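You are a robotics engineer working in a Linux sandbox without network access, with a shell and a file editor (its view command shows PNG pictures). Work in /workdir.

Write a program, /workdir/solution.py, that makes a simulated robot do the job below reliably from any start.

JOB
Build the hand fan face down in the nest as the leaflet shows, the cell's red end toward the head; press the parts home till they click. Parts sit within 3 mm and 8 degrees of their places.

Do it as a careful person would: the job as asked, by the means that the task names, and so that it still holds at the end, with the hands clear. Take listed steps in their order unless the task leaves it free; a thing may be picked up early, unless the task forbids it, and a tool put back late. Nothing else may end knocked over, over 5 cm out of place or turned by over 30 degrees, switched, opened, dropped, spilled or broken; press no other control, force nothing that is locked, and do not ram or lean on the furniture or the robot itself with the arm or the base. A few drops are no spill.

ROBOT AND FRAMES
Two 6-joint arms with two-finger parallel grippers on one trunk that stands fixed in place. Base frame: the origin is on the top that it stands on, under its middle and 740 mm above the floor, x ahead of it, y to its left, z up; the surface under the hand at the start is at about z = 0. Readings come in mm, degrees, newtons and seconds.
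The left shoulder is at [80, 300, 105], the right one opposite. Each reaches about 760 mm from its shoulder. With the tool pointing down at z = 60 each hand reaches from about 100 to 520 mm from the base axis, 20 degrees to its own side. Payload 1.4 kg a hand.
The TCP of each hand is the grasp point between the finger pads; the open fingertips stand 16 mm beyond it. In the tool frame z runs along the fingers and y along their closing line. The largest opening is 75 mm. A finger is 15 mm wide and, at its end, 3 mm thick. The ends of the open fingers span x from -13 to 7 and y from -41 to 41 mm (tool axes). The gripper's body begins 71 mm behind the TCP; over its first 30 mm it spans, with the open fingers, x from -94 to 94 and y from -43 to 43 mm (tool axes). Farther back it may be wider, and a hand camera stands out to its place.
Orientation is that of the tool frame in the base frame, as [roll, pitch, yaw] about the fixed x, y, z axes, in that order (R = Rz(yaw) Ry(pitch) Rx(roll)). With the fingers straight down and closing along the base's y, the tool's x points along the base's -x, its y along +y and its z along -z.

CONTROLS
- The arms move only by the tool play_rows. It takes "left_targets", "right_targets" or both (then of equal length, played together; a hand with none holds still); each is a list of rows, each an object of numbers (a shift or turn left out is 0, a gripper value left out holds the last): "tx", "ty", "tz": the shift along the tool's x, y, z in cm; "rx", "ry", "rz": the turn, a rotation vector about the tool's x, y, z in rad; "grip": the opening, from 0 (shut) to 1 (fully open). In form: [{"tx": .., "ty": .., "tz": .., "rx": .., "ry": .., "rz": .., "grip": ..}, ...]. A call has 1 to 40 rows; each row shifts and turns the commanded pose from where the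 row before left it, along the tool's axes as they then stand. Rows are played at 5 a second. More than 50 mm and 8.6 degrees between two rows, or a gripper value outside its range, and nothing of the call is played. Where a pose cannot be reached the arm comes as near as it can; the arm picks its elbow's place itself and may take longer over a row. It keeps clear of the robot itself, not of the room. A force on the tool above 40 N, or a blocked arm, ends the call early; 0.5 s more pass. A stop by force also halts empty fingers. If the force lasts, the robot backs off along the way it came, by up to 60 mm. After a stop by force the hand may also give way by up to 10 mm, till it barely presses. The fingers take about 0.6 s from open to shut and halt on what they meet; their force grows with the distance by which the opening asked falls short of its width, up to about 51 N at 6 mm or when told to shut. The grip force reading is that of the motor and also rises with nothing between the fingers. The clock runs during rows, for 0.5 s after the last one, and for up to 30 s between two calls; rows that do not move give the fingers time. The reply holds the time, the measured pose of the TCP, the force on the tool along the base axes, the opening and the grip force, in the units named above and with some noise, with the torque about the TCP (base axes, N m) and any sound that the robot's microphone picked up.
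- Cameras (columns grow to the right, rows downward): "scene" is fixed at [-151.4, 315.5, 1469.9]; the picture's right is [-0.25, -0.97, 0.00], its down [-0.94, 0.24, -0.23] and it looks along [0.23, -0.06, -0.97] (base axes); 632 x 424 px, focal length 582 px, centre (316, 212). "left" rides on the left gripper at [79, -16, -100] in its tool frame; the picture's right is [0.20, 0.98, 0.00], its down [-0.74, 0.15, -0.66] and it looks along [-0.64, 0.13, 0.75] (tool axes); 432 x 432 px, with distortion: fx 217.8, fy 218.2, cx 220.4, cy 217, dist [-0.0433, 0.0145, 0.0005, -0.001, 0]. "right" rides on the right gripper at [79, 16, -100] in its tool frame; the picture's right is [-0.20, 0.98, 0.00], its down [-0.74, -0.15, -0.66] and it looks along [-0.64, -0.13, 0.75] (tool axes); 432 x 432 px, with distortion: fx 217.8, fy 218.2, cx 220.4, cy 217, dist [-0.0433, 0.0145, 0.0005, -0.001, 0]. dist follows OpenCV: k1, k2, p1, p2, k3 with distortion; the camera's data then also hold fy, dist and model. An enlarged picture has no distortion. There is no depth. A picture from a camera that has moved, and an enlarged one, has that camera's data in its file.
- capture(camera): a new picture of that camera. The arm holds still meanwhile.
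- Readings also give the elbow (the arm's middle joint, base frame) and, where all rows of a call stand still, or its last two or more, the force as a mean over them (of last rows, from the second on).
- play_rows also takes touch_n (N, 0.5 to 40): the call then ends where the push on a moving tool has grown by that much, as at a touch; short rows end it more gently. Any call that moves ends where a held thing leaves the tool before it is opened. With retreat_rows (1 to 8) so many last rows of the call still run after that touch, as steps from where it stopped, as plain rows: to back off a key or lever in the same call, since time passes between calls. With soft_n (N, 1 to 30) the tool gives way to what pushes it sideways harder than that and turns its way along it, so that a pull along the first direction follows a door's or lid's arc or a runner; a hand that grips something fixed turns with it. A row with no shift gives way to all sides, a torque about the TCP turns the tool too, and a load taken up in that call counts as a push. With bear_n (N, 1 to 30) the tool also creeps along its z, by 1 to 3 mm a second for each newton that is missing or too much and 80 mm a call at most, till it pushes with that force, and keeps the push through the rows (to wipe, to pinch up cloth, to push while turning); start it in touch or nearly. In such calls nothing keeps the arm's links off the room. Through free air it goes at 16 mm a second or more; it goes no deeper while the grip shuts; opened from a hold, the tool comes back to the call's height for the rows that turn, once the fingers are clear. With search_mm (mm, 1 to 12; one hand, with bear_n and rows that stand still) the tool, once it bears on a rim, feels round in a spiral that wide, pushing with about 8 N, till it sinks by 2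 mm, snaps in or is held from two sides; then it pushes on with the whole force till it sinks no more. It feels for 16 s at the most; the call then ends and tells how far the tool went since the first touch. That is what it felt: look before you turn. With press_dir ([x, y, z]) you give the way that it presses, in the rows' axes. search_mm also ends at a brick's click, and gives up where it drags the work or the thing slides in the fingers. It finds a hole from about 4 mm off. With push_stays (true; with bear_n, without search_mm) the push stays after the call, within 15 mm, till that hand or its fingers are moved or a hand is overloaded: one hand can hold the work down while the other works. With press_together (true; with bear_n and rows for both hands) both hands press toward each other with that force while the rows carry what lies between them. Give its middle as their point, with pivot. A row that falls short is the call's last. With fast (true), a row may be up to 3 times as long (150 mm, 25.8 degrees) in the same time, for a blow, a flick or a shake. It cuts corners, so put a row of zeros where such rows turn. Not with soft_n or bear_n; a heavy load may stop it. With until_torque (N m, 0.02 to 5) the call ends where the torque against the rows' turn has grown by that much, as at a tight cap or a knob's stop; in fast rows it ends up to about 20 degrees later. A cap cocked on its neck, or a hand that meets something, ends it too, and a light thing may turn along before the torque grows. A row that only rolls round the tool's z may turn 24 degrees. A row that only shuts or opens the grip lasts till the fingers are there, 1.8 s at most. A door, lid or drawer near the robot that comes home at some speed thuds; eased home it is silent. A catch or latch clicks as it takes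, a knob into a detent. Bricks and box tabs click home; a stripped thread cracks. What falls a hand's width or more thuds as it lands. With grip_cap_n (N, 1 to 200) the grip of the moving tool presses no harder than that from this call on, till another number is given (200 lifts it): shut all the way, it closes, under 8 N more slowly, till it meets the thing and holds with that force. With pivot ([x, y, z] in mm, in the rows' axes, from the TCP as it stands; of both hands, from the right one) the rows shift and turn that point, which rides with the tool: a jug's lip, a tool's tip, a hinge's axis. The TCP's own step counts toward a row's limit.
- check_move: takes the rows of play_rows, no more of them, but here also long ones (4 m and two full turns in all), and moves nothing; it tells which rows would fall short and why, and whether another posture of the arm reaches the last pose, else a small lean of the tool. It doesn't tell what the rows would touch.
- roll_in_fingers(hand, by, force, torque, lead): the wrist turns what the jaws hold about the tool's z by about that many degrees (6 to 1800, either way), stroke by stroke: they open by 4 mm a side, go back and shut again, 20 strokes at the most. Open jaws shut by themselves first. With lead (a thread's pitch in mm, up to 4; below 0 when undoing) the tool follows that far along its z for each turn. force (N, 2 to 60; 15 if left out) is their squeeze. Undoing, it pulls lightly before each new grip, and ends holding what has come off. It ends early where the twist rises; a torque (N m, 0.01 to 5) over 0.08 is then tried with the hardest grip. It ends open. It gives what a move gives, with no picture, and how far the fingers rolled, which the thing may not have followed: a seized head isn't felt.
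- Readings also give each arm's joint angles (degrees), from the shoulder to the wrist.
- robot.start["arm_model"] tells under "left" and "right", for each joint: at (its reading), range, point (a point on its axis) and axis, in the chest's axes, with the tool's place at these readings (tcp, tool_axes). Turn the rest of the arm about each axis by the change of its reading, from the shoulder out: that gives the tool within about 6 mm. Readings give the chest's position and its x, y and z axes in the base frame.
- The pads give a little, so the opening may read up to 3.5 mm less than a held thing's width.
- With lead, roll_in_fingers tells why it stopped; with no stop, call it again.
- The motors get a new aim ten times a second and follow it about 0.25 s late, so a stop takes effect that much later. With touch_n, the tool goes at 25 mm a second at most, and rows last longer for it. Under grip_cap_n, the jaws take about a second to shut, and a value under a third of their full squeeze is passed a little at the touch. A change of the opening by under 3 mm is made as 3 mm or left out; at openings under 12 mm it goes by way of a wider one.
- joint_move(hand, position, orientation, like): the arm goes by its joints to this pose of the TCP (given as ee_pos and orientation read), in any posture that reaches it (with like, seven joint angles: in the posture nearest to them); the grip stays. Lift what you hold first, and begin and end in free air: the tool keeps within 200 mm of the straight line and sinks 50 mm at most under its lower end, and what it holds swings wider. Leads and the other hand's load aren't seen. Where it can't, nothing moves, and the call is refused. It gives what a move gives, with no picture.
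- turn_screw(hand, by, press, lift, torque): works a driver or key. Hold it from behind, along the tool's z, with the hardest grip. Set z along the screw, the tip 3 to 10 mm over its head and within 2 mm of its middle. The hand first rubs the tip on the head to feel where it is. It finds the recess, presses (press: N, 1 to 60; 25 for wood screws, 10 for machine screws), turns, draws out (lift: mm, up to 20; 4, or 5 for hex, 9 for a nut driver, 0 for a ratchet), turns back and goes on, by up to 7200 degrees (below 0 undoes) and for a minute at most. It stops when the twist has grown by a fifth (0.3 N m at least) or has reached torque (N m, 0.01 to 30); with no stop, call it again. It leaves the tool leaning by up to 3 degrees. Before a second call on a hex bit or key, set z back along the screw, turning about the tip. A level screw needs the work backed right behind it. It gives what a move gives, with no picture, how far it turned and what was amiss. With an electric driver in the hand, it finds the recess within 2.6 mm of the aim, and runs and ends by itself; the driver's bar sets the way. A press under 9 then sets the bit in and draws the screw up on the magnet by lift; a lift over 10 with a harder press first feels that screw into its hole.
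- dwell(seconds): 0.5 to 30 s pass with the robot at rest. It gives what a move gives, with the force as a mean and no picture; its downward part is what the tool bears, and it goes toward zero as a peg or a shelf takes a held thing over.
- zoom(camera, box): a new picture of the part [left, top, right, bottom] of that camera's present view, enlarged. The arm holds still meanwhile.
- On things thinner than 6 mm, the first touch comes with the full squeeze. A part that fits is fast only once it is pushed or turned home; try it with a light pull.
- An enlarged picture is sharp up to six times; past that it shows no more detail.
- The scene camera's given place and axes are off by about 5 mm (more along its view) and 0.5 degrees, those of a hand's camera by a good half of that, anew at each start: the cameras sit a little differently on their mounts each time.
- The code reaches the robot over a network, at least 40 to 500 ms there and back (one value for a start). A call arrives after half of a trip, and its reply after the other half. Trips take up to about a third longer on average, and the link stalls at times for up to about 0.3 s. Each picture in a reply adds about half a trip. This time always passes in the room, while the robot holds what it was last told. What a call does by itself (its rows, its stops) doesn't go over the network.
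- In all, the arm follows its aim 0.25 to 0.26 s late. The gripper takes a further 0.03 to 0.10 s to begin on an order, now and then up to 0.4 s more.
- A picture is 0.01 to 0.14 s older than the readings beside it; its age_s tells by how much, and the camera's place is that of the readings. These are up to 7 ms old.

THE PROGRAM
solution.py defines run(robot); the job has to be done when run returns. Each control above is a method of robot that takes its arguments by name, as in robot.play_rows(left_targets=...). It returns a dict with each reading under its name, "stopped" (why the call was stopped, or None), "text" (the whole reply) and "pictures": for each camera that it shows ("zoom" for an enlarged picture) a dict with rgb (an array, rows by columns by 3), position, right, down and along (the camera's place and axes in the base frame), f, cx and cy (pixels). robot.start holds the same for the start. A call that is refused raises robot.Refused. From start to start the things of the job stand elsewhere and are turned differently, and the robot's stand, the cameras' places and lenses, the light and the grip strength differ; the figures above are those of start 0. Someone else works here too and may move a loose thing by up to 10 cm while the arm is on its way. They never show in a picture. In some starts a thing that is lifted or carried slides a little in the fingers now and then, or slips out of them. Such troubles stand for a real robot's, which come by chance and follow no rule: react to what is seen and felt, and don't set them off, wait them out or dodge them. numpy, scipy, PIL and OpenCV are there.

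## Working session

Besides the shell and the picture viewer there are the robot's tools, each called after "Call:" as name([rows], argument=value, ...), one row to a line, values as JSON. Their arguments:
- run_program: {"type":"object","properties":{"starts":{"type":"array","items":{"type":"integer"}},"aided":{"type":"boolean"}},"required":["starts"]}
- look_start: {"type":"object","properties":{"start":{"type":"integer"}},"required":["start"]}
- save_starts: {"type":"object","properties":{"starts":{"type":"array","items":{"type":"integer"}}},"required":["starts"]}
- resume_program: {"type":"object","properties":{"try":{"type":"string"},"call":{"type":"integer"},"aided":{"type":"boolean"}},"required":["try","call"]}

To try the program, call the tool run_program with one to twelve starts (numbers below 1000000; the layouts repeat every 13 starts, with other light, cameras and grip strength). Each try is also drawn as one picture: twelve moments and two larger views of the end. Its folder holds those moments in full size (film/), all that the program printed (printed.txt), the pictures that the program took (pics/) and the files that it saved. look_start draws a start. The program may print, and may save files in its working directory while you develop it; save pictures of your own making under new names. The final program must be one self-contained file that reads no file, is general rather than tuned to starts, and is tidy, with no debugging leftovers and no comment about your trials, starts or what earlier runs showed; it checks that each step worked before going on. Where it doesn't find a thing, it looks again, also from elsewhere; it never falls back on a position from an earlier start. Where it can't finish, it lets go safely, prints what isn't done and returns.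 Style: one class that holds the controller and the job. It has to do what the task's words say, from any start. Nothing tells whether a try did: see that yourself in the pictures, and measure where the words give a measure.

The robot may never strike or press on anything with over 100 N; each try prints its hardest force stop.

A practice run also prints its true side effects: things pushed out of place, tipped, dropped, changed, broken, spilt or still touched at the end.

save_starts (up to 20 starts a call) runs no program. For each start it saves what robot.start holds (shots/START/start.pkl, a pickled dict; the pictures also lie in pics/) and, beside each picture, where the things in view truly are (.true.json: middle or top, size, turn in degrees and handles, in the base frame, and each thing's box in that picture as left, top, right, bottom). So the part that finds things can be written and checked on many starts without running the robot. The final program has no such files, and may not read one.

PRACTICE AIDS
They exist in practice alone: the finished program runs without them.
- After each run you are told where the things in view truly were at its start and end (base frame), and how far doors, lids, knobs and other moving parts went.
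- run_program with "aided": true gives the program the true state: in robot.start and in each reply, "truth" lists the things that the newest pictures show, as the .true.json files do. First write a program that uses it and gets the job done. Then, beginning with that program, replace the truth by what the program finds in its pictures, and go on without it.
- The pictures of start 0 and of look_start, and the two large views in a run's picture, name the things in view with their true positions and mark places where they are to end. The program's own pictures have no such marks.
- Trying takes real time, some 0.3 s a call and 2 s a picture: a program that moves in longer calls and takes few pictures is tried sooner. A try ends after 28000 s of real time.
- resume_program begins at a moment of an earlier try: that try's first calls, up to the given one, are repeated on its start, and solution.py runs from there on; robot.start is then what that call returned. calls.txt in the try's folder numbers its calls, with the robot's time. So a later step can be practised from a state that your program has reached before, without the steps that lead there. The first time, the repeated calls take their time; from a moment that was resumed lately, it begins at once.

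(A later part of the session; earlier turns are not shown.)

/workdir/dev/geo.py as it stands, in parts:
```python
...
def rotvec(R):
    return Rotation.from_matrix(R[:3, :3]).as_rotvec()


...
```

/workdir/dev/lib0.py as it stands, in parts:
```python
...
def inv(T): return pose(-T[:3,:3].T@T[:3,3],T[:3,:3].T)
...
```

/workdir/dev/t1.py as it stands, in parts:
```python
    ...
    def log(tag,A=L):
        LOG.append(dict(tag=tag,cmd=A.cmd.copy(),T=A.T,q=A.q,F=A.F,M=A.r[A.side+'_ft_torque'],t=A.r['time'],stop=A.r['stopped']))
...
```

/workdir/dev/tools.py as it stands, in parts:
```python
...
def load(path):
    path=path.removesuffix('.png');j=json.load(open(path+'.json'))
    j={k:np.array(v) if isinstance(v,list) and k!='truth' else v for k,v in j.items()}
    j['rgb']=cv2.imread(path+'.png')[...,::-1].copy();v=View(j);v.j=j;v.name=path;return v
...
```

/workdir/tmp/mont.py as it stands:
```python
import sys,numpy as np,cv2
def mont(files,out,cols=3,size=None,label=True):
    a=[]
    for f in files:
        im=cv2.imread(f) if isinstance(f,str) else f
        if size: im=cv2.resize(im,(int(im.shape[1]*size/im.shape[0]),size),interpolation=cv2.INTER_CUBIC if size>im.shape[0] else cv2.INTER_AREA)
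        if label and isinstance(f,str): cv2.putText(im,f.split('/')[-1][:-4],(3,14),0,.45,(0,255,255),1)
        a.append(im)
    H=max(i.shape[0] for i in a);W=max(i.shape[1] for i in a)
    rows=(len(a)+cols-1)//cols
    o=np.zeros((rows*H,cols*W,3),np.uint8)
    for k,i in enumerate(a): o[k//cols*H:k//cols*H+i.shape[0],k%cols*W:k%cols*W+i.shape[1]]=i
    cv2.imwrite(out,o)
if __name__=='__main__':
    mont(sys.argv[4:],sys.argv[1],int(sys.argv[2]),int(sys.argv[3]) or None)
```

```bash
cd /workdir && cat dev/geo.py dev/vis.py dev/tools.py tmp/nest2.py
```

```text
import cv2
import numpy as np
from scipy.spatial.transform import Rotation


def pose(p=(0, 0, 0), R=None):
    T = np.eye(4)
    T[:3, 3] = p
    if R is not None:
        T[:3, :3] = R
    return T


def rot(axes, degrees):
    return Rotation.from_euler(axes, degrees, degrees=True).as_matrix()


def spin(axis, degrees):
    return pose(R=rot(axis, degrees))


def inv(T):
    return pose(-T[:3, :3].T @ T[:3, 3], T[:3, :3].T)


def apply(T, points):
    return np.asarray(points, float) @ T[:3, :3].T + T[:3, 3]


def rotvec(R):
    return Rotation.from_matrix(R[:3, :3]).as_rotvec()


def turn(vector):
    return cv2.Rodrigues(np.asarray(vector, float))[0]


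def unit(v):
    return v / (np.linalg.norm(v, axis=-1, keepdims=True) + 1e-12)


def heading(T):
    return np.degrees(np.arctan2(T[1, 0] - T[0, 1], T[0, 0] + T[1, 1]))


def wrap(angle, period=360):
    return (angle + period / 2) % period - period / 2


def loft(rings, closed=False):
    """Mesh through a row of equally long point rings, joined up or capped at both ends."""
    rings = np.asarray(rings, float)
    n, m = rings.shape[:2]
    faces = []
    for i in range(n if closed else n - 1):
        for j in range(m):
            a, b, c, d = i * m + j, i * m + (j + 1) % m, (i + 1) % n * m + (j + 1) % m, (i + 1) % n * m + j
            faces += [(a, b, c), (a, c, d)]
    if not closed:
        for j in range(1, m - 1):
            faces += [(0, j + 1, j), ((n - 1) * m, (n - 1) * m + j, (n - 1) * m + j + 1)]
    V, F = rings.reshape(-1, 3), np.array(faces)
    return V, F if np.linalg.det(V[F]).sum() > 0 else F[:, ::-1]


def lathe(profile, first=0, last=360, at=(0, 0), sides=48):
    """An (r, z) outline turned about z."""
    r, z = np.array(profile, float).T
    whole = last - first == 360
    angles = np.radians(np.linspace(first, last, sides + 1)[:sides + 1 - whole])
    return loft([np.c_[at[0] + r * np.cos(a), at[1] + r * np.sin(a), z] for a in angles], whole)


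def tube(inner, outer, low, high, **kw):
    return lathe([(inner, low), (outer, low), (outer, high), (inner, high)], **kw)


def disc(radius, low, high, at=(0, 0), sides=32):
    a = np.arange(sides) * 2 * np.pi / sides
    return prism(np.c_[at[0] + radius * np.cos(a), at[1] + radius * np.sin(a)], low, high)


def prism(outline, low, high, axes=(0, 1, 2)):
    """An outline drawn out along the third of the given axes."""
    return loft([np.c_[outline, np.full(len(outline), h)][:, np.argsort(axes)] for h in (low, high)])


def box(x0, x1, y0, y1, z0, z1):
    return prism([(x0, y0), (x1, y0), (x1, y1), (x0, y1)], z0, z1)


def wire(path, radius):
    """A round wire along a level path."""
    path = np.array(path, float)
    side = np.cross(unit(np.gradient(path, axis=0)), [0, 0, 1])
    a = np.arange(20)[:, None] * np.pi / 10
    return loft([p + radius * (np.cos(a) * s + np.sin(a) * [0, 0, 1]) for p, s in zip(path, side)])


def moved(mesh, T):
    return apply(T, mesh[0]), mesh[1]


def mirrored(mesh):
    return [mesh, (mesh[0] * [-1, 1, 1], mesh[1][:, ::-1])]
class Shape:
    """Meshes joined into one, with the edges that a camera can see."""

    def __init__(self, meshes):
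        starts = np.cumsum([0] + [len(V) for V, _ in meshes])
        self.V = np.vstack([V for V, _ in meshes])
        self.F = np.vstack([F + s for (_, F), s in zip(meshes, starts)])
        a, b, c = self.V[self.F].transpose(1, 0, 2)
        self.normal = unit(np.cross(b - a, c - a))
        sides = np.sort(self.F[:, [0, 1, 1, 2, 2, 0]].reshape(-1, 2), axis=1)
        order = np.lexsort(sides.T)
        self.edges, self.beside = sides[order[::2]], order.reshape(-1, 2) // 3
        bend = np.abs((self.normal[self.beside[:, 0]] * self.normal[self.beside[:, 1]]).sum(1))
        keep = bend < 0.99995
        self.edges, self.beside, self.sharp = self.edges[keep], self.beside[keep], bend[keep] < 0.93

    def facing(self, eye):
        return ((eye - self.V[self.F[:, 0]]) * self.normal).sum(1) > 0

    def hides(self, eye, points, margin=0.25):
        """Which of the points lie behind this shape as seen from the eye."""
        a, b, c = (self.V[self.F[self.facing(eye)]] - eye).transpose(1, 0, 2)
        volume = (a * np.cross(b, c)).sum(1)[:, None]
        rays = (points - eye).astype(np.float32)
        u, v, w = (rays @ (np.cross(p, q) / volume).T.astype(np.float32) for p, q in ((b, c), (c, a), (a, b)))
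        beyond = 1 + margin / np.linalg.norm(rays, axis=1, keepdims=True)
        return ((np.minimum(np.minimum(u, v), w) > 0) & (u + v + w > beyond)).any(1)

    def outline(self, eye, count):
        """Evenly spread points on the visible edges, as edge numbers and shares of their length."""
        front = self.facing(eye)[self.beside]
        seen = np.flatnonzero((front[:, 0] != front[:, 1]) | (self.sharp & front[:, 0]))
        a, b = self.V[self.edges[seen]].transpose(1, 0, 2)
        length = np.linalg.norm(np.cross(b - a, unit(a - eye)), axis=1) + 1e-6
        ends = np.cumsum(length)
        marks = (np.arange(count) + 0.5) * ends[-1] / count
        k = np.searchsorted(ends, marks)
        edge, share = seen[k], 1 - (ends[k] - marks) / length[k]
        free = ~self.hides(eye, self.points(edge, share)[0])
        return edge[free], share[free]

    def points(self, edge, share):
        a, b = self.V[self.edges[edge]].transpose(1, 0, 2)
        return a + share[:, None] * (b - a), unit(b - a)


class View:
    """A picture without distortion and the pose of its camera."""

    def __init__(self, picture, T=None):
        axes = np.c_[picture["right"], picture["down"], picture["along"]]
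        self.T = pose(picture["position"], Rotation.from_matrix(axes).as_matrix()) if T is None else T
        self.rgb = picture["rgb"]
        self.f, self.c = picture["f"], np.array([picture["cx"], picture["cy"]]) - 0.5
        self.size = np.array(self.rgb.shape[1::-1])
        self.smooth = cv2.GaussianBlur(self.rgb.astype(np.float32), (0, 0), 0.7)

    def project(self, points):
        X = apply(inv(self.T), points)
        return self.c + self.f * X[..., :2] / np.maximum(X[..., 2:], 1)

    def inside(self, uv, margin=3):
        return ((uv > margin) & (uv < self.size - 1 - margin)).all(-1)

    def ground(self, uv, height=0):
        rays = np.insert((np.asarray(uv) - self.c) / self.f, 2, 1, axis=-1) @ self.T[:3, :3].T
        return self.T[:3, 3] + rays * (height - self.T[2, 3]) / np.minimum(rays[..., 2:], -1e-3)

    def sample(self, uv, image=None):
        uv = np.float32(uv)
        return cv2.remap(self.smooth if image is None else image, uv[..., 0], uv[..., 1], cv2.INTER_LINEAR,
                         borderMode=cv2.BORDER_REPLICATE)

    def scale(self, point):
        return self.f / np.linalg.norm(point[:3] - self.T[:3, 3])

    def visible(self, shape, T, screens, count):
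        """Edge points of a posed shape that are in the picture and behind none of the (shape, pose) screens."""
        eye = self.T[:3, 3]
        edge, share = shape.outline(apply(inv(T), eye), count)
        X = apply(T, shape.points(edge, share)[0])
        keep = self.inside(self.project(X))
        for screen, S in screens:
            keep[keep] = ~screen.hides(apply(inv(S), eye), apply(inv(S), X[keep]))
        return edge[keep], share[keep]

    def lines(self, X, along):
        uv = self.project(X)
        t = unit(self.project(X + 0.1 * along) - uv)
        return uv, np.stack([-t[..., 1], t[..., 0]], -1)

    def steps(self, uv, normal, reach):
        """Places (pixels along the normals) and strengths of the colour steps near each point."""
        s = np.arange(-reach - 2, reach + 3)
        line = uv[:, None] + s[:, None] * normal[:, None]
        side = normal[:, None, ::-1] * [1.5, -1.5]
        colour = (self.sample(line) + self.sample(line + side) + self.sample(line - side)) / 3
        g = np.linalg.norm(colour[:, 2:] - colour[:, :-2], axis=2) / 2
        a, b, c = g[:, :-2], g[:, 1:-1], g[:, 2:]
        peak = (b > a) & (b >= c) & (b > 2)
        return s[2:-2] + np.clip(0.5 * (a - c) / np.minimum(a - 2 * b + c, -1e-6), -0.5, 0.5), np.where(peak, b, 0)

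    def match(self, uv, normal, spread):
        """Offset to the likeliest colour step for each edge point, and how much it counts."""
        at, strength = self.steps(uv, normal, int(2.5 * spread) + 2)
        weight = strength / (strength + 8) * np.exp(-0.5 * (at / spread) ** 2)
        best = np.arange(len(uv)), weight.argmax(1)
        return at[best], weight[best]

    def slopes(self, X, normal, centre):
        """How far edge points move along their normals (pixels) for a shift and a turn about the centre."""
        Y = apply(inv(self.T), X)
        g = np.c_[normal, -(normal * Y[:, :2]).sum(1) / Y[:, 2]] * self.f / Y[:, 2:] @ self.T[:3, :3].T
        return np.c_[g, np.cross(X - centre, g)]

    def responses(self, shrink):
        """For eight directions, how clearly an edge of that direction passes each pixel of a smaller copy."""
        small = cv2.resize(self.smooth, None, fx=1 / shrink, fy=1 / shrink, interpolation=cv2.INTER_AREA)
        gx, gy = (cv2.Sobel(small, cv2.CV_32F, *d, scale=1 / 8) for d in ((1, 0), (0, 1)))
        g = [np.linalg.norm(gx * np.float32(np.cos(a)) + gy * np.float32(np.sin(a)), axis=2)
             for a in np.arange(8) * np.pi / 8]
        return [cv2.GaussianBlur((g[k] - g[k - 4]).clip(0) / (g[k] + 6), (0, 0), 0.8) for k in range(8)]

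    def search(self, shape, poses, radius, cell, screens=(), keep=4):
        """The best fitting few of the poses, each shifted level by up to the radius."""
        shrink = max(1.0, cell * self.scale(poses[0][:3, 3]))
        maps = self.responses(shrink)
        n = int(min(radius * self.scale(poses[0][:3, 3]) / shrink + 1, 150))
        maps = [cv2.copyMakeBorder(m, n, n, n, n, cv2.BORDER_CONSTANT, value=float(m.mean())) for m in maps]
        found = []
        for T in poses:
            X, along = shape.points(*self.visible(shape, T, screens, 350))
            if len(X) < 15:
                continue
            X = apply(T, X)
            uv, normal = self.lines(X, along @ T[:3, :3].T)
            kinds = np.round(np.arctan2(normal[:, 1], normal[:, 0]) * 8 / np.pi).astype(int) % 8
            cells = np.clip((uv + 0.5) / shrink, 0, np.array(maps[0].shape[::-1]) - 2 * n - 1).astype(int)
            score = sum(maps[k][v:v + 2 * n + 1, u:u + 2 * n + 1] for k, (u, v) in zip(kinds, cells)) / (len(X) + 10)
            middle = X.mean(0)
            for _ in range(2):
                _, best, _, at = cv2.minMaxLoc(score)
                cv2.circle(score, at, 3, 0, -1)
                shift = self.ground(self.project(middle) + (np.array(at) - n) * shrink, middle[2]) - middle
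                found.append((best, pose(shift) @ T))
        return [T for _, T in sorted(found, key=lambda f: -f[0])[:keep]]


def fit(views, shape, T, sigma, screens=(), spreads=(6, 4, 2.5, 1.5, 1.2), expected=None, count=900):
    """Pose that lays the shape's edges on the pictures, held to the expected one by sigma (mm, degrees).

    Gives the pose, the share of the edges that were met, and the covariance."""
    expected = T if expected is None else expected
    firm = np.diag(1 / np.r_[sigma[:3], np.radians(sigma[3:])] ** 2) if np.ndim(sigma) == 1 else np.linalg.inv(sigma)
    H, met = firm, np.zeros(1)
    for spread in spreads:
        marks = [(view, *shape.points(*view.visible(shape, T, screens, count))) for view in views]
        marks = [m for m in marks if len(m[1]) > 5]
        if not marks:
            return T, 0.0, np.linalg.inv(firm)
        for _ in range(3):
            H = firm.copy()
            b = firm @ np.r_[expected[:3, 3] - T[:3, 3], rotvec(expected @ inv(T))]
            met = []
            for view, X, along in marks:
                X = apply(T, X)
                uv, normal = view.lines(X, along @ T[:3, :3].T)
                offset, weight = view.match(uv, normal, spread)
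                J = view.slopes(X, normal, T[:3, 3])
                met.append(weight)
                weight = weight / (spread ** 2 + 2 * offset ** 2)
                H += J.T @ (J * weight[:, None])
                b += J.T @ (offset * weight)
            step = np.linalg.solve(H, b)
            T = pose(T[:3, 3] + step[:3], turn(step[3:]) @ T[:3, :3])
        met = np.concatenate(met)
    return T, met.sum() / (len(met) + 10), np.linalg.inv(H)
import json,glob,sys,pickle
for _f in('geo','vis'): exec(open(f'/workdir/dev/{_f}.py').read())
sys.path.insert(0,'/workdir/tmp')
from mont import mont
np.set_printoptions(precision=2,suppress=True,linewidth=160)
def load(path):
    path=path.removesuffix('.png');j=json.load(open(path+'.json'))
    j={k:np.array(v) if isinstance(v,list) and k!='truth' else v for k,v in j.items()}
    j['rgb']=cv2.imread(path+'.png')[...,::-1].copy();v=View(j);v.j=j;v.name=path;return v
def overlay(v,items,zoom=2,crop=True,count=1500,screens=()):
    uvs=[]
    for sh,T in items:
        e,s=v.visible(sh,T,[i for i in items if i[0] is not sh]+list(screens),count); uvs.append(v.project(apply(T,sh.points(e,s)[0])))
    uv=np.vstack(uvs);lo=np.zeros(2);hi=v.size
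    if crop and len(uv): lo=np.maximum(uv.min(0)-12,0).astype(int);hi=np.minimum(uv.max(0)+12,v.size).astype(int)
    lo=np.int32(lo);im=v.rgb[lo[1]:hi[1],lo[0]:hi[0],::-1]
    if zoom>20: zoom=zoom/max(im.shape[:2])
    im=cv2.resize(im,None,fx=zoom,fy=zoom,interpolation=cv2.INTER_CUBIC)
    for k,uv in enumerate(uvs):
        for p in (uv-lo+.5)*zoom-.5: cv2.circle(im,tuple(np.int32(p*16)),10,[(0,0,255),(0,255,255),(255,0,255),(255,255,0)][k%4],-1,cv2.LINE_AA,4)
    return im
def rectify(v,T,x0,x1,y0,y1,px=10,grid=5):
    X,Y=np.meshgrid(np.arange(x0,x1,1/px),np.arange(y1,y0,-1/px))
    uv=v.project(apply(T,np.stack([X,Y,0*X],-1))).astype(np.float32)
    im=cv2.remap(v.rgb,uv[...,0],uv[...,1],cv2.INTER_CUBIC)[...,::-1].copy();g=im.copy()
    for x in range(int(np.ceil(x0/grid))*grid,int(x1)+1,grid):
        u=int(round((x-x0)*px));cv2.line(g,(u,0),(u,9999),(0,255,255),1);cv2.putText(im,str(x),(u+1,10),0,.35,(0,0,255),1)
    for y in range(int(np.ceil(y0/grid))*grid,int(y1)+1,grid):
        u=int(round((y1-y)*px));cv2.line(g,(0,u),(9999,u),(0,255,255),1);cv2.putText(im,str(y),(0,u-2),0,.35,(0,0,255),1)
    return cv2.addWeighted(im,.75,g,.25,0)
def truepose(t,z=None):
    return pose(np.array(t['centre'])*[1,1,0]+[0,0,t['foot_top_z'][0] if z is None else z],rot('z',t['yaw']))
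def gripper(width):
    fingers=[loft([[(x0,s*width/2,16-d),(6.8,s*width/2,16-d),(6.8,s*(width/2+t),16-d),(x0,s*(width/2+t),16-d)] for d,x0,t in((0,-6.5,3),(20,-25.5,6),(45,-50,15),(76,-94,26))]) for s in(1,-1)]
    return fingers+[box(-94,8,-max(50,width/2+28),max(50,width/2+28),-95,-60)]
def fat_gripper(width,m=4):
    return Shape([loft([[(x0-m,s*(width/2-m),16-d),(6.8+m,s*(width/2-m),16-d),(6.8+m,s*(width/2+t+m),16-d),(x0-m,s*(width/2+t+m),16-d)] for d,x0,t in((-m,-6.5,3),(20,-25.5,6),(45,-50,15),(76,-94,26))]) for s in(1,-1)]+[box(-94,12,-70,70,-95,-56)])
def bundle(build,P,data,free,spreads=(3,2,1.5,1.2,1.2),psig=1.0,count=1500):
    """data: list of dict(v,T,sigma,screens,T0); joint fit of params and poses"""
    P=dict(P);P0=dict(P);n=len(free)
    for d in data:d.setdefault('T0',d['T'].copy())
    for spread in spreads:
        sh=Shape(build(**P));dV=[(np.vstack([m[0] for m in build(**(P|{k:P[k]+.01}))])-sh.V)/.01 for k in free]
        H=np.eye(n)/psig**2;b=np.array([P0[k]-P[k] for k in free])/psig**2;back=[]
        for d in data:
            v=d['v'];d['T'],d['q'],_=fit([v],sh,d['T'],d['sigma'],d.get('screens',()),(spread,),d['T0'],count);T=d['T']
            e,s=v.visible(sh,T,d.get('screens',()),count)
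            if len(e)<10:continue
            X,al=sh.points(e,s);X=apply(T,X);uv,nm=v.lines(X,al@T[:3,:3].T);off,w=v.match(uv,nm,spread);w=w/(spread**2+2*off**2)
            J=v.slopes(X,nm,T[:3,3]);E=sh.edges[e]
            K=np.stack([((D[E[:,0]]*(1-s[:,None])+D[E[:,1]]*s[:,None])@T[:3,:3].T*J[:,:3]).sum(1) for D in dV],1)
            sg=d['sigma'];firm=np.diag(1/np.r_[sg[:3],np.radians(sg[3:])]**2)
            A=firm+J.T@(J*w[:,None]);a=J.T@(off*w)+firm@np.r_[d['T0'][:3,3]-T[:3,3],rotvec(d['T0']@inv(T))];B=J.T@(K*w[:,None])
            H+=K.T@(K*w[:,None])-B.T@np.linalg.solve(A,B);b+=K.T@(off*w)-B.T@np.linalg.solve(A,a);back.append((d,A,a,B))
        st=np.linalg.solve(H,b)
        for k,x in zip(free,st):P[k]+=x
        for d,A,a,B in back:
            s=np.linalg.solve(A,a-B@st);d['T']=pose(d['T'][:3,3]+s[:3],turn(s[3:])@d['T'][:3,:3])
    sd=np.sqrt(np.diag(np.linalg.inv(H)))
    print(' '.join(f'{k}={P[k]:.2f}'+(f'(±{s:.2f})' if s>.05 else '')+',' for k,s in zip(free,sd)));print('q',np.array([d['q'] for d in data]))
    return P
def locate(v,sh,T,sigma,radius,cell=.7,yaws=(0,),screens=(),keep=4,spreads=(6,4,2.5,1.5,1.2)):
    c=v.search(sh,[pose(T[:3,3],rot('z',a)@T[:3,:3]) for a in yaws],radius,cell,screens,keep)
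    if not c: return T,0
    return max((fit([v],sh,C,sigma,screens,spreads)[:2] for C in c),key=lambda r:r[1])
exec(open('dev/tools.py').read())
def nest(hw=49.6,y0=-164.6,y1=44.2,h=10,ri=30.04,rc=31.8,ro=37,hr=17.1,hc=15,sy0=-117.8,sy1=-104,sx=23.6,sh=23,cx=17.6,ch=33,cc=30.5,ct=20.5,co=31,px=7.8,py0=-157.8,py1=-148.1,ph=32.4,bx=41.3,by0=-156.3,by1=35.7,br=3.9,bh=11.5,e=0.7,b=0):
    return [loft([[(-hw+i,y0+i,z),(hw-i,y0+i,z),(hw-i,y1-i,z),(-hw+i,y1-i,z)] for i,z in((0,b),(0,h-e),(e,h))]),lathe([(ri,h),(ro,h),(ro,hr),(rc,hr),(ri,hc)]),box(-sx,sx,sy0,sy1,h,sh),
      *mirrored(prism([(cx,sh),(sx,sh),(sx,co),(ct,ch),(cx,cc)],sy0,sy1,(0,2,1))),box(-px,px,py0,py1,h,ph),
      *[disc(br,h,bh,(x,y),12) for x in(-bx,bx) for y in(by0,by1)]]
import inspect
P={k:float(p.default) for k,p in inspect.signature(nest).parameters.items()}
NEST={11:(345,187),3:(265,-175),4:(340,82),9:(322,165)}
if __name__=='__main__':
  data=[];sh=Shape(nest());G=fat_gripper(75)
  for s,N in NEST.items():
    for f in sorted(glob.glob(f'runs/010_start{s}/my/nh*.png')):
        v=load(f);sc=[(G,v.j['T'])]
        T,q=locate(v,sh,pose([*N,0],rot('z',-90)),[20,20,20,4,4,4],30,2,(-4,0,4),sc,keep=3,spreads=(10,7,5,3,2,1.5))
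        data.append(dict(v=v,T=T,sigma=[20,20,20,4,4,4],screens=sc,s=s,q=q))
        k=int(f[-6:-4])+1
        if k%5==0:
          for n in('nr','nt'):
            v=load(f'runs/010_start{s}/my/{n}{k:02}');T1,q,_=fit([v],sh,T,[1,1,1,.3,.3,.3],sc)
            data.append(dict(v=v,T=T1,sigma=[1,1,1,.2,.2,.2],screens=sc,s=s,q=q))
  print(np.array([d['q'] for d in data]))
  data=[d for d in data if d['q']>.35]
  P=bundle(nest,P,data,[k for k in P if k not in('ro','h')],spreads=(3,2,1.5,1.2,1.2),psig=1)
  sh=Shape(nest(**P))
  mont([overlay(d['v'],[(sh,d['T'])],1,False,screens=d['screens']) for d in data[2:10]],'tmp/a.png',4)
  pickle.dump((P,[(d['s'],d['v'].name,d['T'],d['q']) for d in data]),open('tmp/nest.pk','wb'))
```

```bash
cd /workdir && cat > tmp/a011.py <<'E'
exec(open('dev/tools.py').read())
for s in (5,7,8):
    L=json.load(open(f'runs/011_start{s}/log.json'))
    print('start',s)
    for blk in range(2):
      for kind in('app','rest','down'):
        for m in range(3):
            E=[]
            for l in [l for l in L if l['tag']==f'{kind}{m}'][blk*5:blk*5+5]:
                T=np.array(l['T']);C=np.array(l['cmd'])
                E.append(np.r_[T[:3,3]-C[:3,3],np.degrees(rotvec(T@inv(C))),l['F']])
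            E=np.array(E);print(blk,kind,m,E.mean(0),E.std(0))
    for l in L:
        if l['tag'] in('pre','press','up','touch','after'):
            T=np.array(l['T']);C=np.array(l['cmd']);print(l['tag'],C[2,3],T[:3,3]-C[:3,3],np.degrees(rotvec(T@inv(C))),np.array(l['F']),np.array(l['M']),np.array(l['q']))
    if s==7:break
E
python3 tmp/a011.py
```

```text
start 5
0 app 0 [ 0.62 -0.99  1.78  0.3  -0.3   0.16  0.44 -0.78  0.26] [0.35 0.61 1.76 0.18 0.18 0.1  0.5  0.38 0.63]
0 app 1 [ 1.21 -0.75  2.08  0.36 -0.4   0.18  0.5  -0.52  0.52] [0.6  0.17 0.49 0.05 0.06 0.13 0.46 0.44 0.73]
0 app 2 [ 1.98 -0.26  2.02  0.52 -0.4   0.14  0.28 -0.7   0.46] [0.51 0.18 0.79 0.08 0.16 0.1  0.47 0.45 0.59]
0 rest 0 [ 0.64 -0.95  1.72  0.3  -0.3   0.18  0.4  -0.9   0.28] [0.31 0.61 1.74 0.18 0.18 0.12 0.33 0.4  0.49]
0 rest 1 [ 1.21 -0.67  2.06  0.36 -0.4   0.18  0.56 -0.86  0.8 ] [0.61 0.15 0.49 0.05 0.06 0.13 0.28 0.49 0.26]
0 rest 2 [ 1.94 -0.22  2.02  0.52 -0.42  0.14  0.36 -0.46  0.  ] [0.52 0.16 0.73 0.08 0.16 0.1  0.61 0.45 0.53]
0 down 0 [ 1.24 -1.31  4.34  0.06 -0.7   0.18  0.04 -0.24  0.88] [0.39 0.4  0.55 0.05 0.09 0.12 0.68 0.54 0.57]
0 down 1 [ 1.87 -0.93  4.58  0.08 -0.82  0.14  0.2  -0.66  0.76] [0.54 0.48 0.39 0.07 0.07 0.1  0.68 0.3  0.54]
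0 down 2 [ 3.22 -0.56  5.08  0.12 -0.8   0.2  -0.2  -0.12  1.02] [0.45 0.4  0.48 0.1  0.09 0.09 0.42 0.4  0.19]
1 app 0 [ 3.72  0.95  3.53  0.49 -0.31  0.02 -0.24 -0.2   0.88] [0.38 0.28 0.5  0.13 0.12 0.1  0.89 0.28 0.26]
1 app 1 [ 3.67  1.02  4.54  0.54 -0.22  0.08 -0.16 -0.86  0.72] [0.29 0.11 0.64 0.05 0.14 0.07 0.42 0.59 0.64]
1 app 2 [ 3.6   2.17  3.61  0.61 -0.19 -0.02  0.08 -0.54  0.84] [0.27 0.66 0.95 0.08 0.12 0.12 0.54 0.25 0.21]
1 rest 0 [ 3.7   0.99  3.51  0.5  -0.29  0.04  0.04 -0.84  0.64] [0.43 0.3  0.53 0.14 0.13 0.12 0.4  0.46 0.29]
1 rest 1 [ 3.61  1.1   4.54  0.54 -0.22  0.08  0.28 -0.68  0.52] [0.29 0.11 0.64 0.05 0.14 0.07 0.72 0.25 0.37]
1 rest 2 [ 3.6   2.15  3.57  0.61 -0.19  0.    0.24 -0.66  0.52] [0.27 0.67 0.91 0.08 0.12 0.11 0.36 0.58 0.29]
1 down 0 [ 4.04  1.25  3.95  0.55 -0.32  0.04  0.08 -0.5   1.06] [0.33 0.25 0.41 0.12 0.11 0.1  0.55 0.41 0.83]
1 down 1 [ 3.73  1.22  4.42  0.56 -0.28  0.04  0.18 -0.02  0.6 ] [0.19 0.11 0.66 0.06 0.13 0.1  0.32 0.53 0.44]
1 down 2 [ 3.64  2.37  4.15  0.58 -0.27  0.    0.04 -0.12  0.86] [0.23 0.5  0.44 0.09 0.09 0.14 0.41 0.63 0.57]
pre 26.0 [-1.2  4.   0.2] [0.3 0.6 0.4] [-0.6 -0.1  0. ] [0.01 0.02 0.01] [ -6.5  -2.9 130.7  52.9  89.8  -6.9]
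press 24.0 [-0.1  3.8  1.6] [0.3 0.4 0.4] [-1.1  0.8 -0.6] [0.02 0.02 0.01] [ -6.5  -2.8 130.7  52.5  89.8  -6.9]
press 22.0 [1.8 3.6 3.1] [0.2 0.  0.3] [-1.4  0.1  0.3] [-0.03  0.    0.01] [ -6.5  -2.7 130.7  52.1  89.8  -6.8]
press 20.0 [3.7 3.4 3.6] [ 0.2 -0.3  0.3] [-0.1  0.3  0.3] [0.   0.03 0.  ] [ -6.5  -2.5 130.7  51.5  89.8  -6.7]
press 18.0 [3.8 3.3 4.7] [ 0.2 -0.3  0.2] [-0.2 -0.8  1.5] [0.01 0.04 0.03] [ -6.5  -2.4 130.9  51.2  89.8  -6.8]
press 16.0 [3.9 3.5 3.9] [ 0.2 -0.4  0.2] [1.  0.4 1.1] [0.02 0.02 0.03] [ -6.5  -2.1 131.3  50.4  89.8  -6.7]
press 14.0 [3.5 3.1 3.8] [ 0.2 -0.3  0.1] [0.6 0.4 0.6] [0.05 0.03 0.01] [ -6.6  -1.9 131.7  49.9  89.8  -6.7]
press 12.0 [4.1 3.3 4.1] [ 0.2 -0.4  0.1] [0.3 0.3 0.6] [ 0.02 -0.02  0.02] [ -6.6  -1.6 131.9  49.4  89.8  -6.7]
press 10.0 [4.1 3.5 5.7] [ 0.2 -0.4  0.2] [0.6 0.8 4.4] [0.04 0.02 0.03] [ -6.5  -1.6 131.9  49.3  89.8  -6.7]
press 8.0 [4.1 3.3 7.7] [ 0.2 -0.4  0.1] [1.  0.4 6.2] [0.   0.02 0.03] [ -6.6  -1.6 131.9  49.3  89.8  -6.7]
press 6.0 [4.1 3.3 9.6] [ 0.2 -0.4  0.1] [-0.2  0.4  7.4] [0.   0.05 0.03] [ -6.6  -1.6 131.9  49.3  89.8  -6.7]
press 4.0 [ 4.3  3.4 11.4] [ 0.2 -0.4  0.1] [0.6 0.3 9. ] [ 0.01  0.06 -0.02] [ -6.5  -1.6 131.9  49.3  89.8  -6.7]
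press 2.0 [ 4.2  3.2 13.3] [ 0.2 -0.4  0.1] [ 1.4  1.1 10.6] [-0.03  0.07  0.01] [ -6.6  -1.6 131.9  49.3  89.8  -6.7]
press 0.0 [ 4.2  3.2 15.3] [ 0.2 -0.4  0.1] [ 0.7  1.5 13. ] [-0.01  0.1   0.  ] [ -6.6  -1.6 132.   49.2  89.8  -6.7]
press -2.0 [ 4.3  3.4 17.2] [ 0.2 -0.4  0.1] [-0.3 -0.2 14.5] [0.04 0.08 0.02] [ -6.5  -1.6 132.   49.2  89.8  -6.7]
up 40.0 [ 0.6  3.8 -2.2] [0.3 0.8 0.1] [ 1.  -0.1 -1.2] [ 0.   -0.03  0.01] [ -6.5  -3.4 128.3  55.9  89.8  -6.6]
touch 0.0 [ 4.1  3.3 16. ] [ 0.2 -0.4  0. ] [ 1.3  1.1 -0.7] [-0.03  0.04 -0.03] [ -6.6  -1.6 131.9  49.4  89.7  -6.6]
after 0.0 [ 3.9  3.3 16. ] [ 0.2 -0.3  0. ] [-0.9 -0.1  0. ] [0.06 0.01 0.01] [ -6.6  -1.6 131.9  49.5  89.8  -6.6]
after 31.9 [0. 0. 0.] [0. 0. 0.] [-0.4  1.2 -0.7] [ 0.02  0.   -0.01] [ -6.7  -3.1 129.5  54.3  89.8  -6.6]
start 7
0 app 0 [ 0.46 -1.17  2.12  0.3  -0.38  0.22  1.1  -1.08  0.82] [0.54 0.69 1.22 0.11 0.19 0.12 0.37 0.35 0.25]
0 app 1 [-0.35 -0.31  1.74  0.54 -0.04  0.16 -0.32 -0.7   0.08] [1.2  0.91 1.02 0.17 0.14 0.05 0.39 0.28 0.22]
0 app 2 [ 1.3   0.7   2.42  0.78 -0.1   0.08 -0.18 -0.3   0.44] [0.8  0.76 0.87 0.2  0.14 0.1  0.19 0.33 0.27]
0 rest 0 [ 0.48 -1.03  2.1   0.3  -0.36  0.22  0.26 -0.84  0.38] [0.53 0.66 1.24 0.11 0.16 0.12 0.5  0.68 0.32]
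0 rest 1 [-0.35 -0.29  1.74  0.56 -0.04  0.16 -0.42 -0.2   0.34] [1.2  0.9  1.02 0.15 0.14 0.05 0.32 0.47 0.74]
0 rest 2 [ 1.3   0.72  2.42  0.78 -0.1   0.1   0.14 -0.92 -0.16] [0.8  0.77 0.87 0.2  0.14 0.11 0.39 0.48 0.33]
0 down 0 [ 0.92 -1.03  4.46  0.04 -0.76  0.22 -0.36 -0.5   1.28] [0.8  0.66 0.63 0.1  0.08 0.12 0.55 0.18 0.35]
0 down 1 [ 1.87 -1.09  4.98  0.14 -0.66  0.14  0.24 -0.38  0.88] [0.61 0.16 0.38 0.08 0.08 0.05 0.22 0.27 0.51]
0 down 2 [ 3.22 -0.52  5.8   0.3  -0.7   0.06 -0.22 -0.14  0.76] [0.46 0.29 0.99 0.14 0.14 0.1  0.54 0.37 0.7 ]
1 app 0 [ 3.4   1.31  3.91  0.63 -0.15  0.12  0.1  -0.84  0.52] [1.28 0.54 0.51 0.14 0.21 0.1  0.37 0.22 0.41]
1 app 1 [ 2.89  0.9   3.86  0.71 -0.02  0.06 -0.1  -0.28  0.88] [1.1  0.32 1.04 0.13 0.15 0.08 0.69 0.2  0.21]
1 app 2 [ 2.78  1.49  3.71  0.57 -0.12 -0.06  0.04 -0.48  0.46] [0.89 0.48 0.76 0.06 0.11 0.08 0.96 0.52 0.65]
1 rest 0 [ 3.38  1.31  3.91  0.63 -0.15  0.12  0.1  -0.7   0.52] [1.27 0.54 0.51 0.14 0.21 0.1  0.39 0.18 0.74]
1 rest 1 [ 2.87  0.9   3.86  0.71 -0.02  0.06  0.6  -0.5   0.8 ] [1.09 0.32 1.04 0.13 0.15 0.08 0.83 0.37 0.51]
1 rest 2 [ 2.76  1.53  3.69  0.58 -0.11 -0.06  0.24 -0.76  0.64] [0.86 0.52 0.77 0.07 0.1  0.08 0.44 0.31 0.15]
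1 down 0 [ 3.28  1.53  3.93  0.6  -0.21  0.1   0.54 -0.82  0.66] [0.38 0.62 0.41 0.06 0.12 0.09 0.48 0.6  0.56]
1 down 1 [ 3.87  1.1   5.14  0.7  -0.31  0.   -0.1  -0.14  1.22] [0.51 0.27 1.02 0.11 0.09 0.09 0.53 0.62 0.23]
1 down 2 [ 4.1   2.47  4.33  0.59 -0.3  -0.14 -0.18  0.06  1.12] [0.31 0.6  0.56 0.03 0.14 0.1  0.28 0.17 0.65]
pre 26.0 [-1.4  4.1  0.7] [0.2 0.2 0.5] [-0.7  0.7 -0.5] [0.03 0.01 0.03] [ -6.4  -3.4 130.9  52.7  89.8  -6.9]
press 24.0 [0.3 3.6 1.4] [0.2 0.1 0.4] [-0.8 -0.2  0.6] [-0.01  0.05  0.03] [ -6.5  -3.  130.9  52.2  89.8  -6.9]
press 22.0 [0.6 3.4 1.6] [0.3 0.3 0.3] [-1.9  1.1  0.4] [0.02 0.04 0.01] [ -6.6  -2.5 130.9  52.   89.8  -6.9]
press 20.0 [2.5 2.9 2.5] [0.2 0.  0.2] [0.  0.4 0.4] [0.01 0.02 0.  ] [ -6.7  -2.3 130.9  51.4  89.8  -6.9]
press 18.0 [3.3 3.1 3.7] [ 0.2 -0.1  0.2] [-0.5  0.5  0.7] [ 0.    0.02 -0.02] [ -6.6  -2.2 130.9  51.2  89.8  -6.9]
press 16.0 [4.1 2.9 4.5] [ 0.2 -0.3  0.3] [ 0.   0.6 -0.2] [-0.02  0.02  0.  ] [ -6.6  -2.1 131.1  50.6  89.8  -6.9]
press 14.0 [3.8 2.5 3.7] [ 0.2 -0.3  0.2] [0.1 0.7 1.9] [-0.02  0.05  0.02] [ -6.7  -1.8 131.6  49.9  89.8  -6.9]
press 12.0 [4.5 2.6 4.1] [ 0.2 -0.3  0.2] [0.3 0.9 3. ] [-0.03  0.08  0.03] [ -6.6  -1.5 131.7  49.5  89.8  -6.9]
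press 10.0 [4.5 2.7 6. ] [ 0.2 -0.3  0.3] [ 0.5 -1.1  4.1] [0.03 0.   0.02] [ -6.6  -1.5 131.7  49.5  89.8  -6.9]
press 8.0 [4.5 2.5 8. ] [ 0.2 -0.3  0.2] [0.6 1.7 5.5] [ 0.    0.04 -0.01] [ -6.7  -1.5 131.8  49.4  89.8  -6.9]
press 6.0 [4.5 2.6 9.9] [ 0.2 -0.3  0.2] [0.3 0.6 8.7] [0.02 0.04 0.05] [ -6.6  -1.5 131.8  49.4  89.8  -6.9]
press 4.0 [ 4.6  2.7 11.7] [ 0.2 -0.3  0.3] [ 1.4  1.2 10.1] [0.02 0.07 0.02] [ -6.6  -1.5 131.8  49.4  89.8  -6.9]
press 2.0 [ 4.6  2.5 13.7] [ 0.2 -0.3  0.2] [-0.1  0.9 13. ] [0.   0.06 0.  ] [ -6.7  -1.4 131.8  49.4  89.8  -6.9]
press 0.0 [ 4.6  3.  15.6] [ 0.2 -0.3  0.3] [-0.7 -0.8 16.5] [0.03 0.03 0.01] [ -6.5  -1.4 131.8  49.4  89.8  -6.9]
press -2.0 [ 4.6  2.8 17.6] [ 0.2 -0.3  0.3] [ 0.8 -0.1 15.6] [0.03 0.12 0.01] [ -6.6  -1.4 131.8  49.4  89.8  -6.9]
up 40.0 [ 0.3  3.2 -3.1] [0.3 0.7 0.2] [ 0.9  0.2 -0.5] [0.02 0.   0.01] [ -6.7  -3.5 128.6  55.6  89.8  -6.9]
touch 0.0 [ 4.1  2.6 15.9] [ 0.2 -0.3  0.1] [-1.1 -0.1  1.2] [-0.04 -0.05 -0.04] [ -6.7  -1.6 131.8  49.5  89.8  -6.9]
after 0.0 [ 4.1  2.5 15.9] [ 0.2 -0.3  0.1] [1.8 0.2 0.6] [-0.04 -0.01 -0.04] [ -6.8  -1.6 131.8  49.5  89.8  -6.9]
after 32.3 [0. 0. 0.] [0. 0. 0.] [-0.5  1.  -1.4] [-0.01 -0.01  0.01] [ -6.7  -3.1 129.4  54.4  89.8  -6.8]
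```

```bash
cd /workdir && python3 tmp/mont.py tmp/a.png 7 260 runs/011_start5/my/tip_*.png; ls runs/011_start5/my/*.png; ls start0/pics pics | head -30
```

```text
runs/011_start5/my/tip_left_0_0.png
runs/011_start5/my/tip_left_10_0.png
runs/011_start5/my/tip_left_40_-1.png
runs/011_start5/my/tip_left_40_1.png
runs/011_start5/my/tip_left_75_-1.png
runs/011_start5/my/tip_left_75_1.png
runs/011_start5/my/tip_right_0_0.png
runs/011_start5/my/tip_right_10_0.png
runs/011_start5/my/tip_right_40_-1.png
runs/011_start5/my/tip_right_40_1.png
runs/011_start5/my/tip_right_75_-1.png
runs/011_start5/my/tip_right_75_1.png
pics:

start0/pics:
000_left.json
000_left.png
000_right.json
000_right.png
000_scene.json
000_scene.png
```

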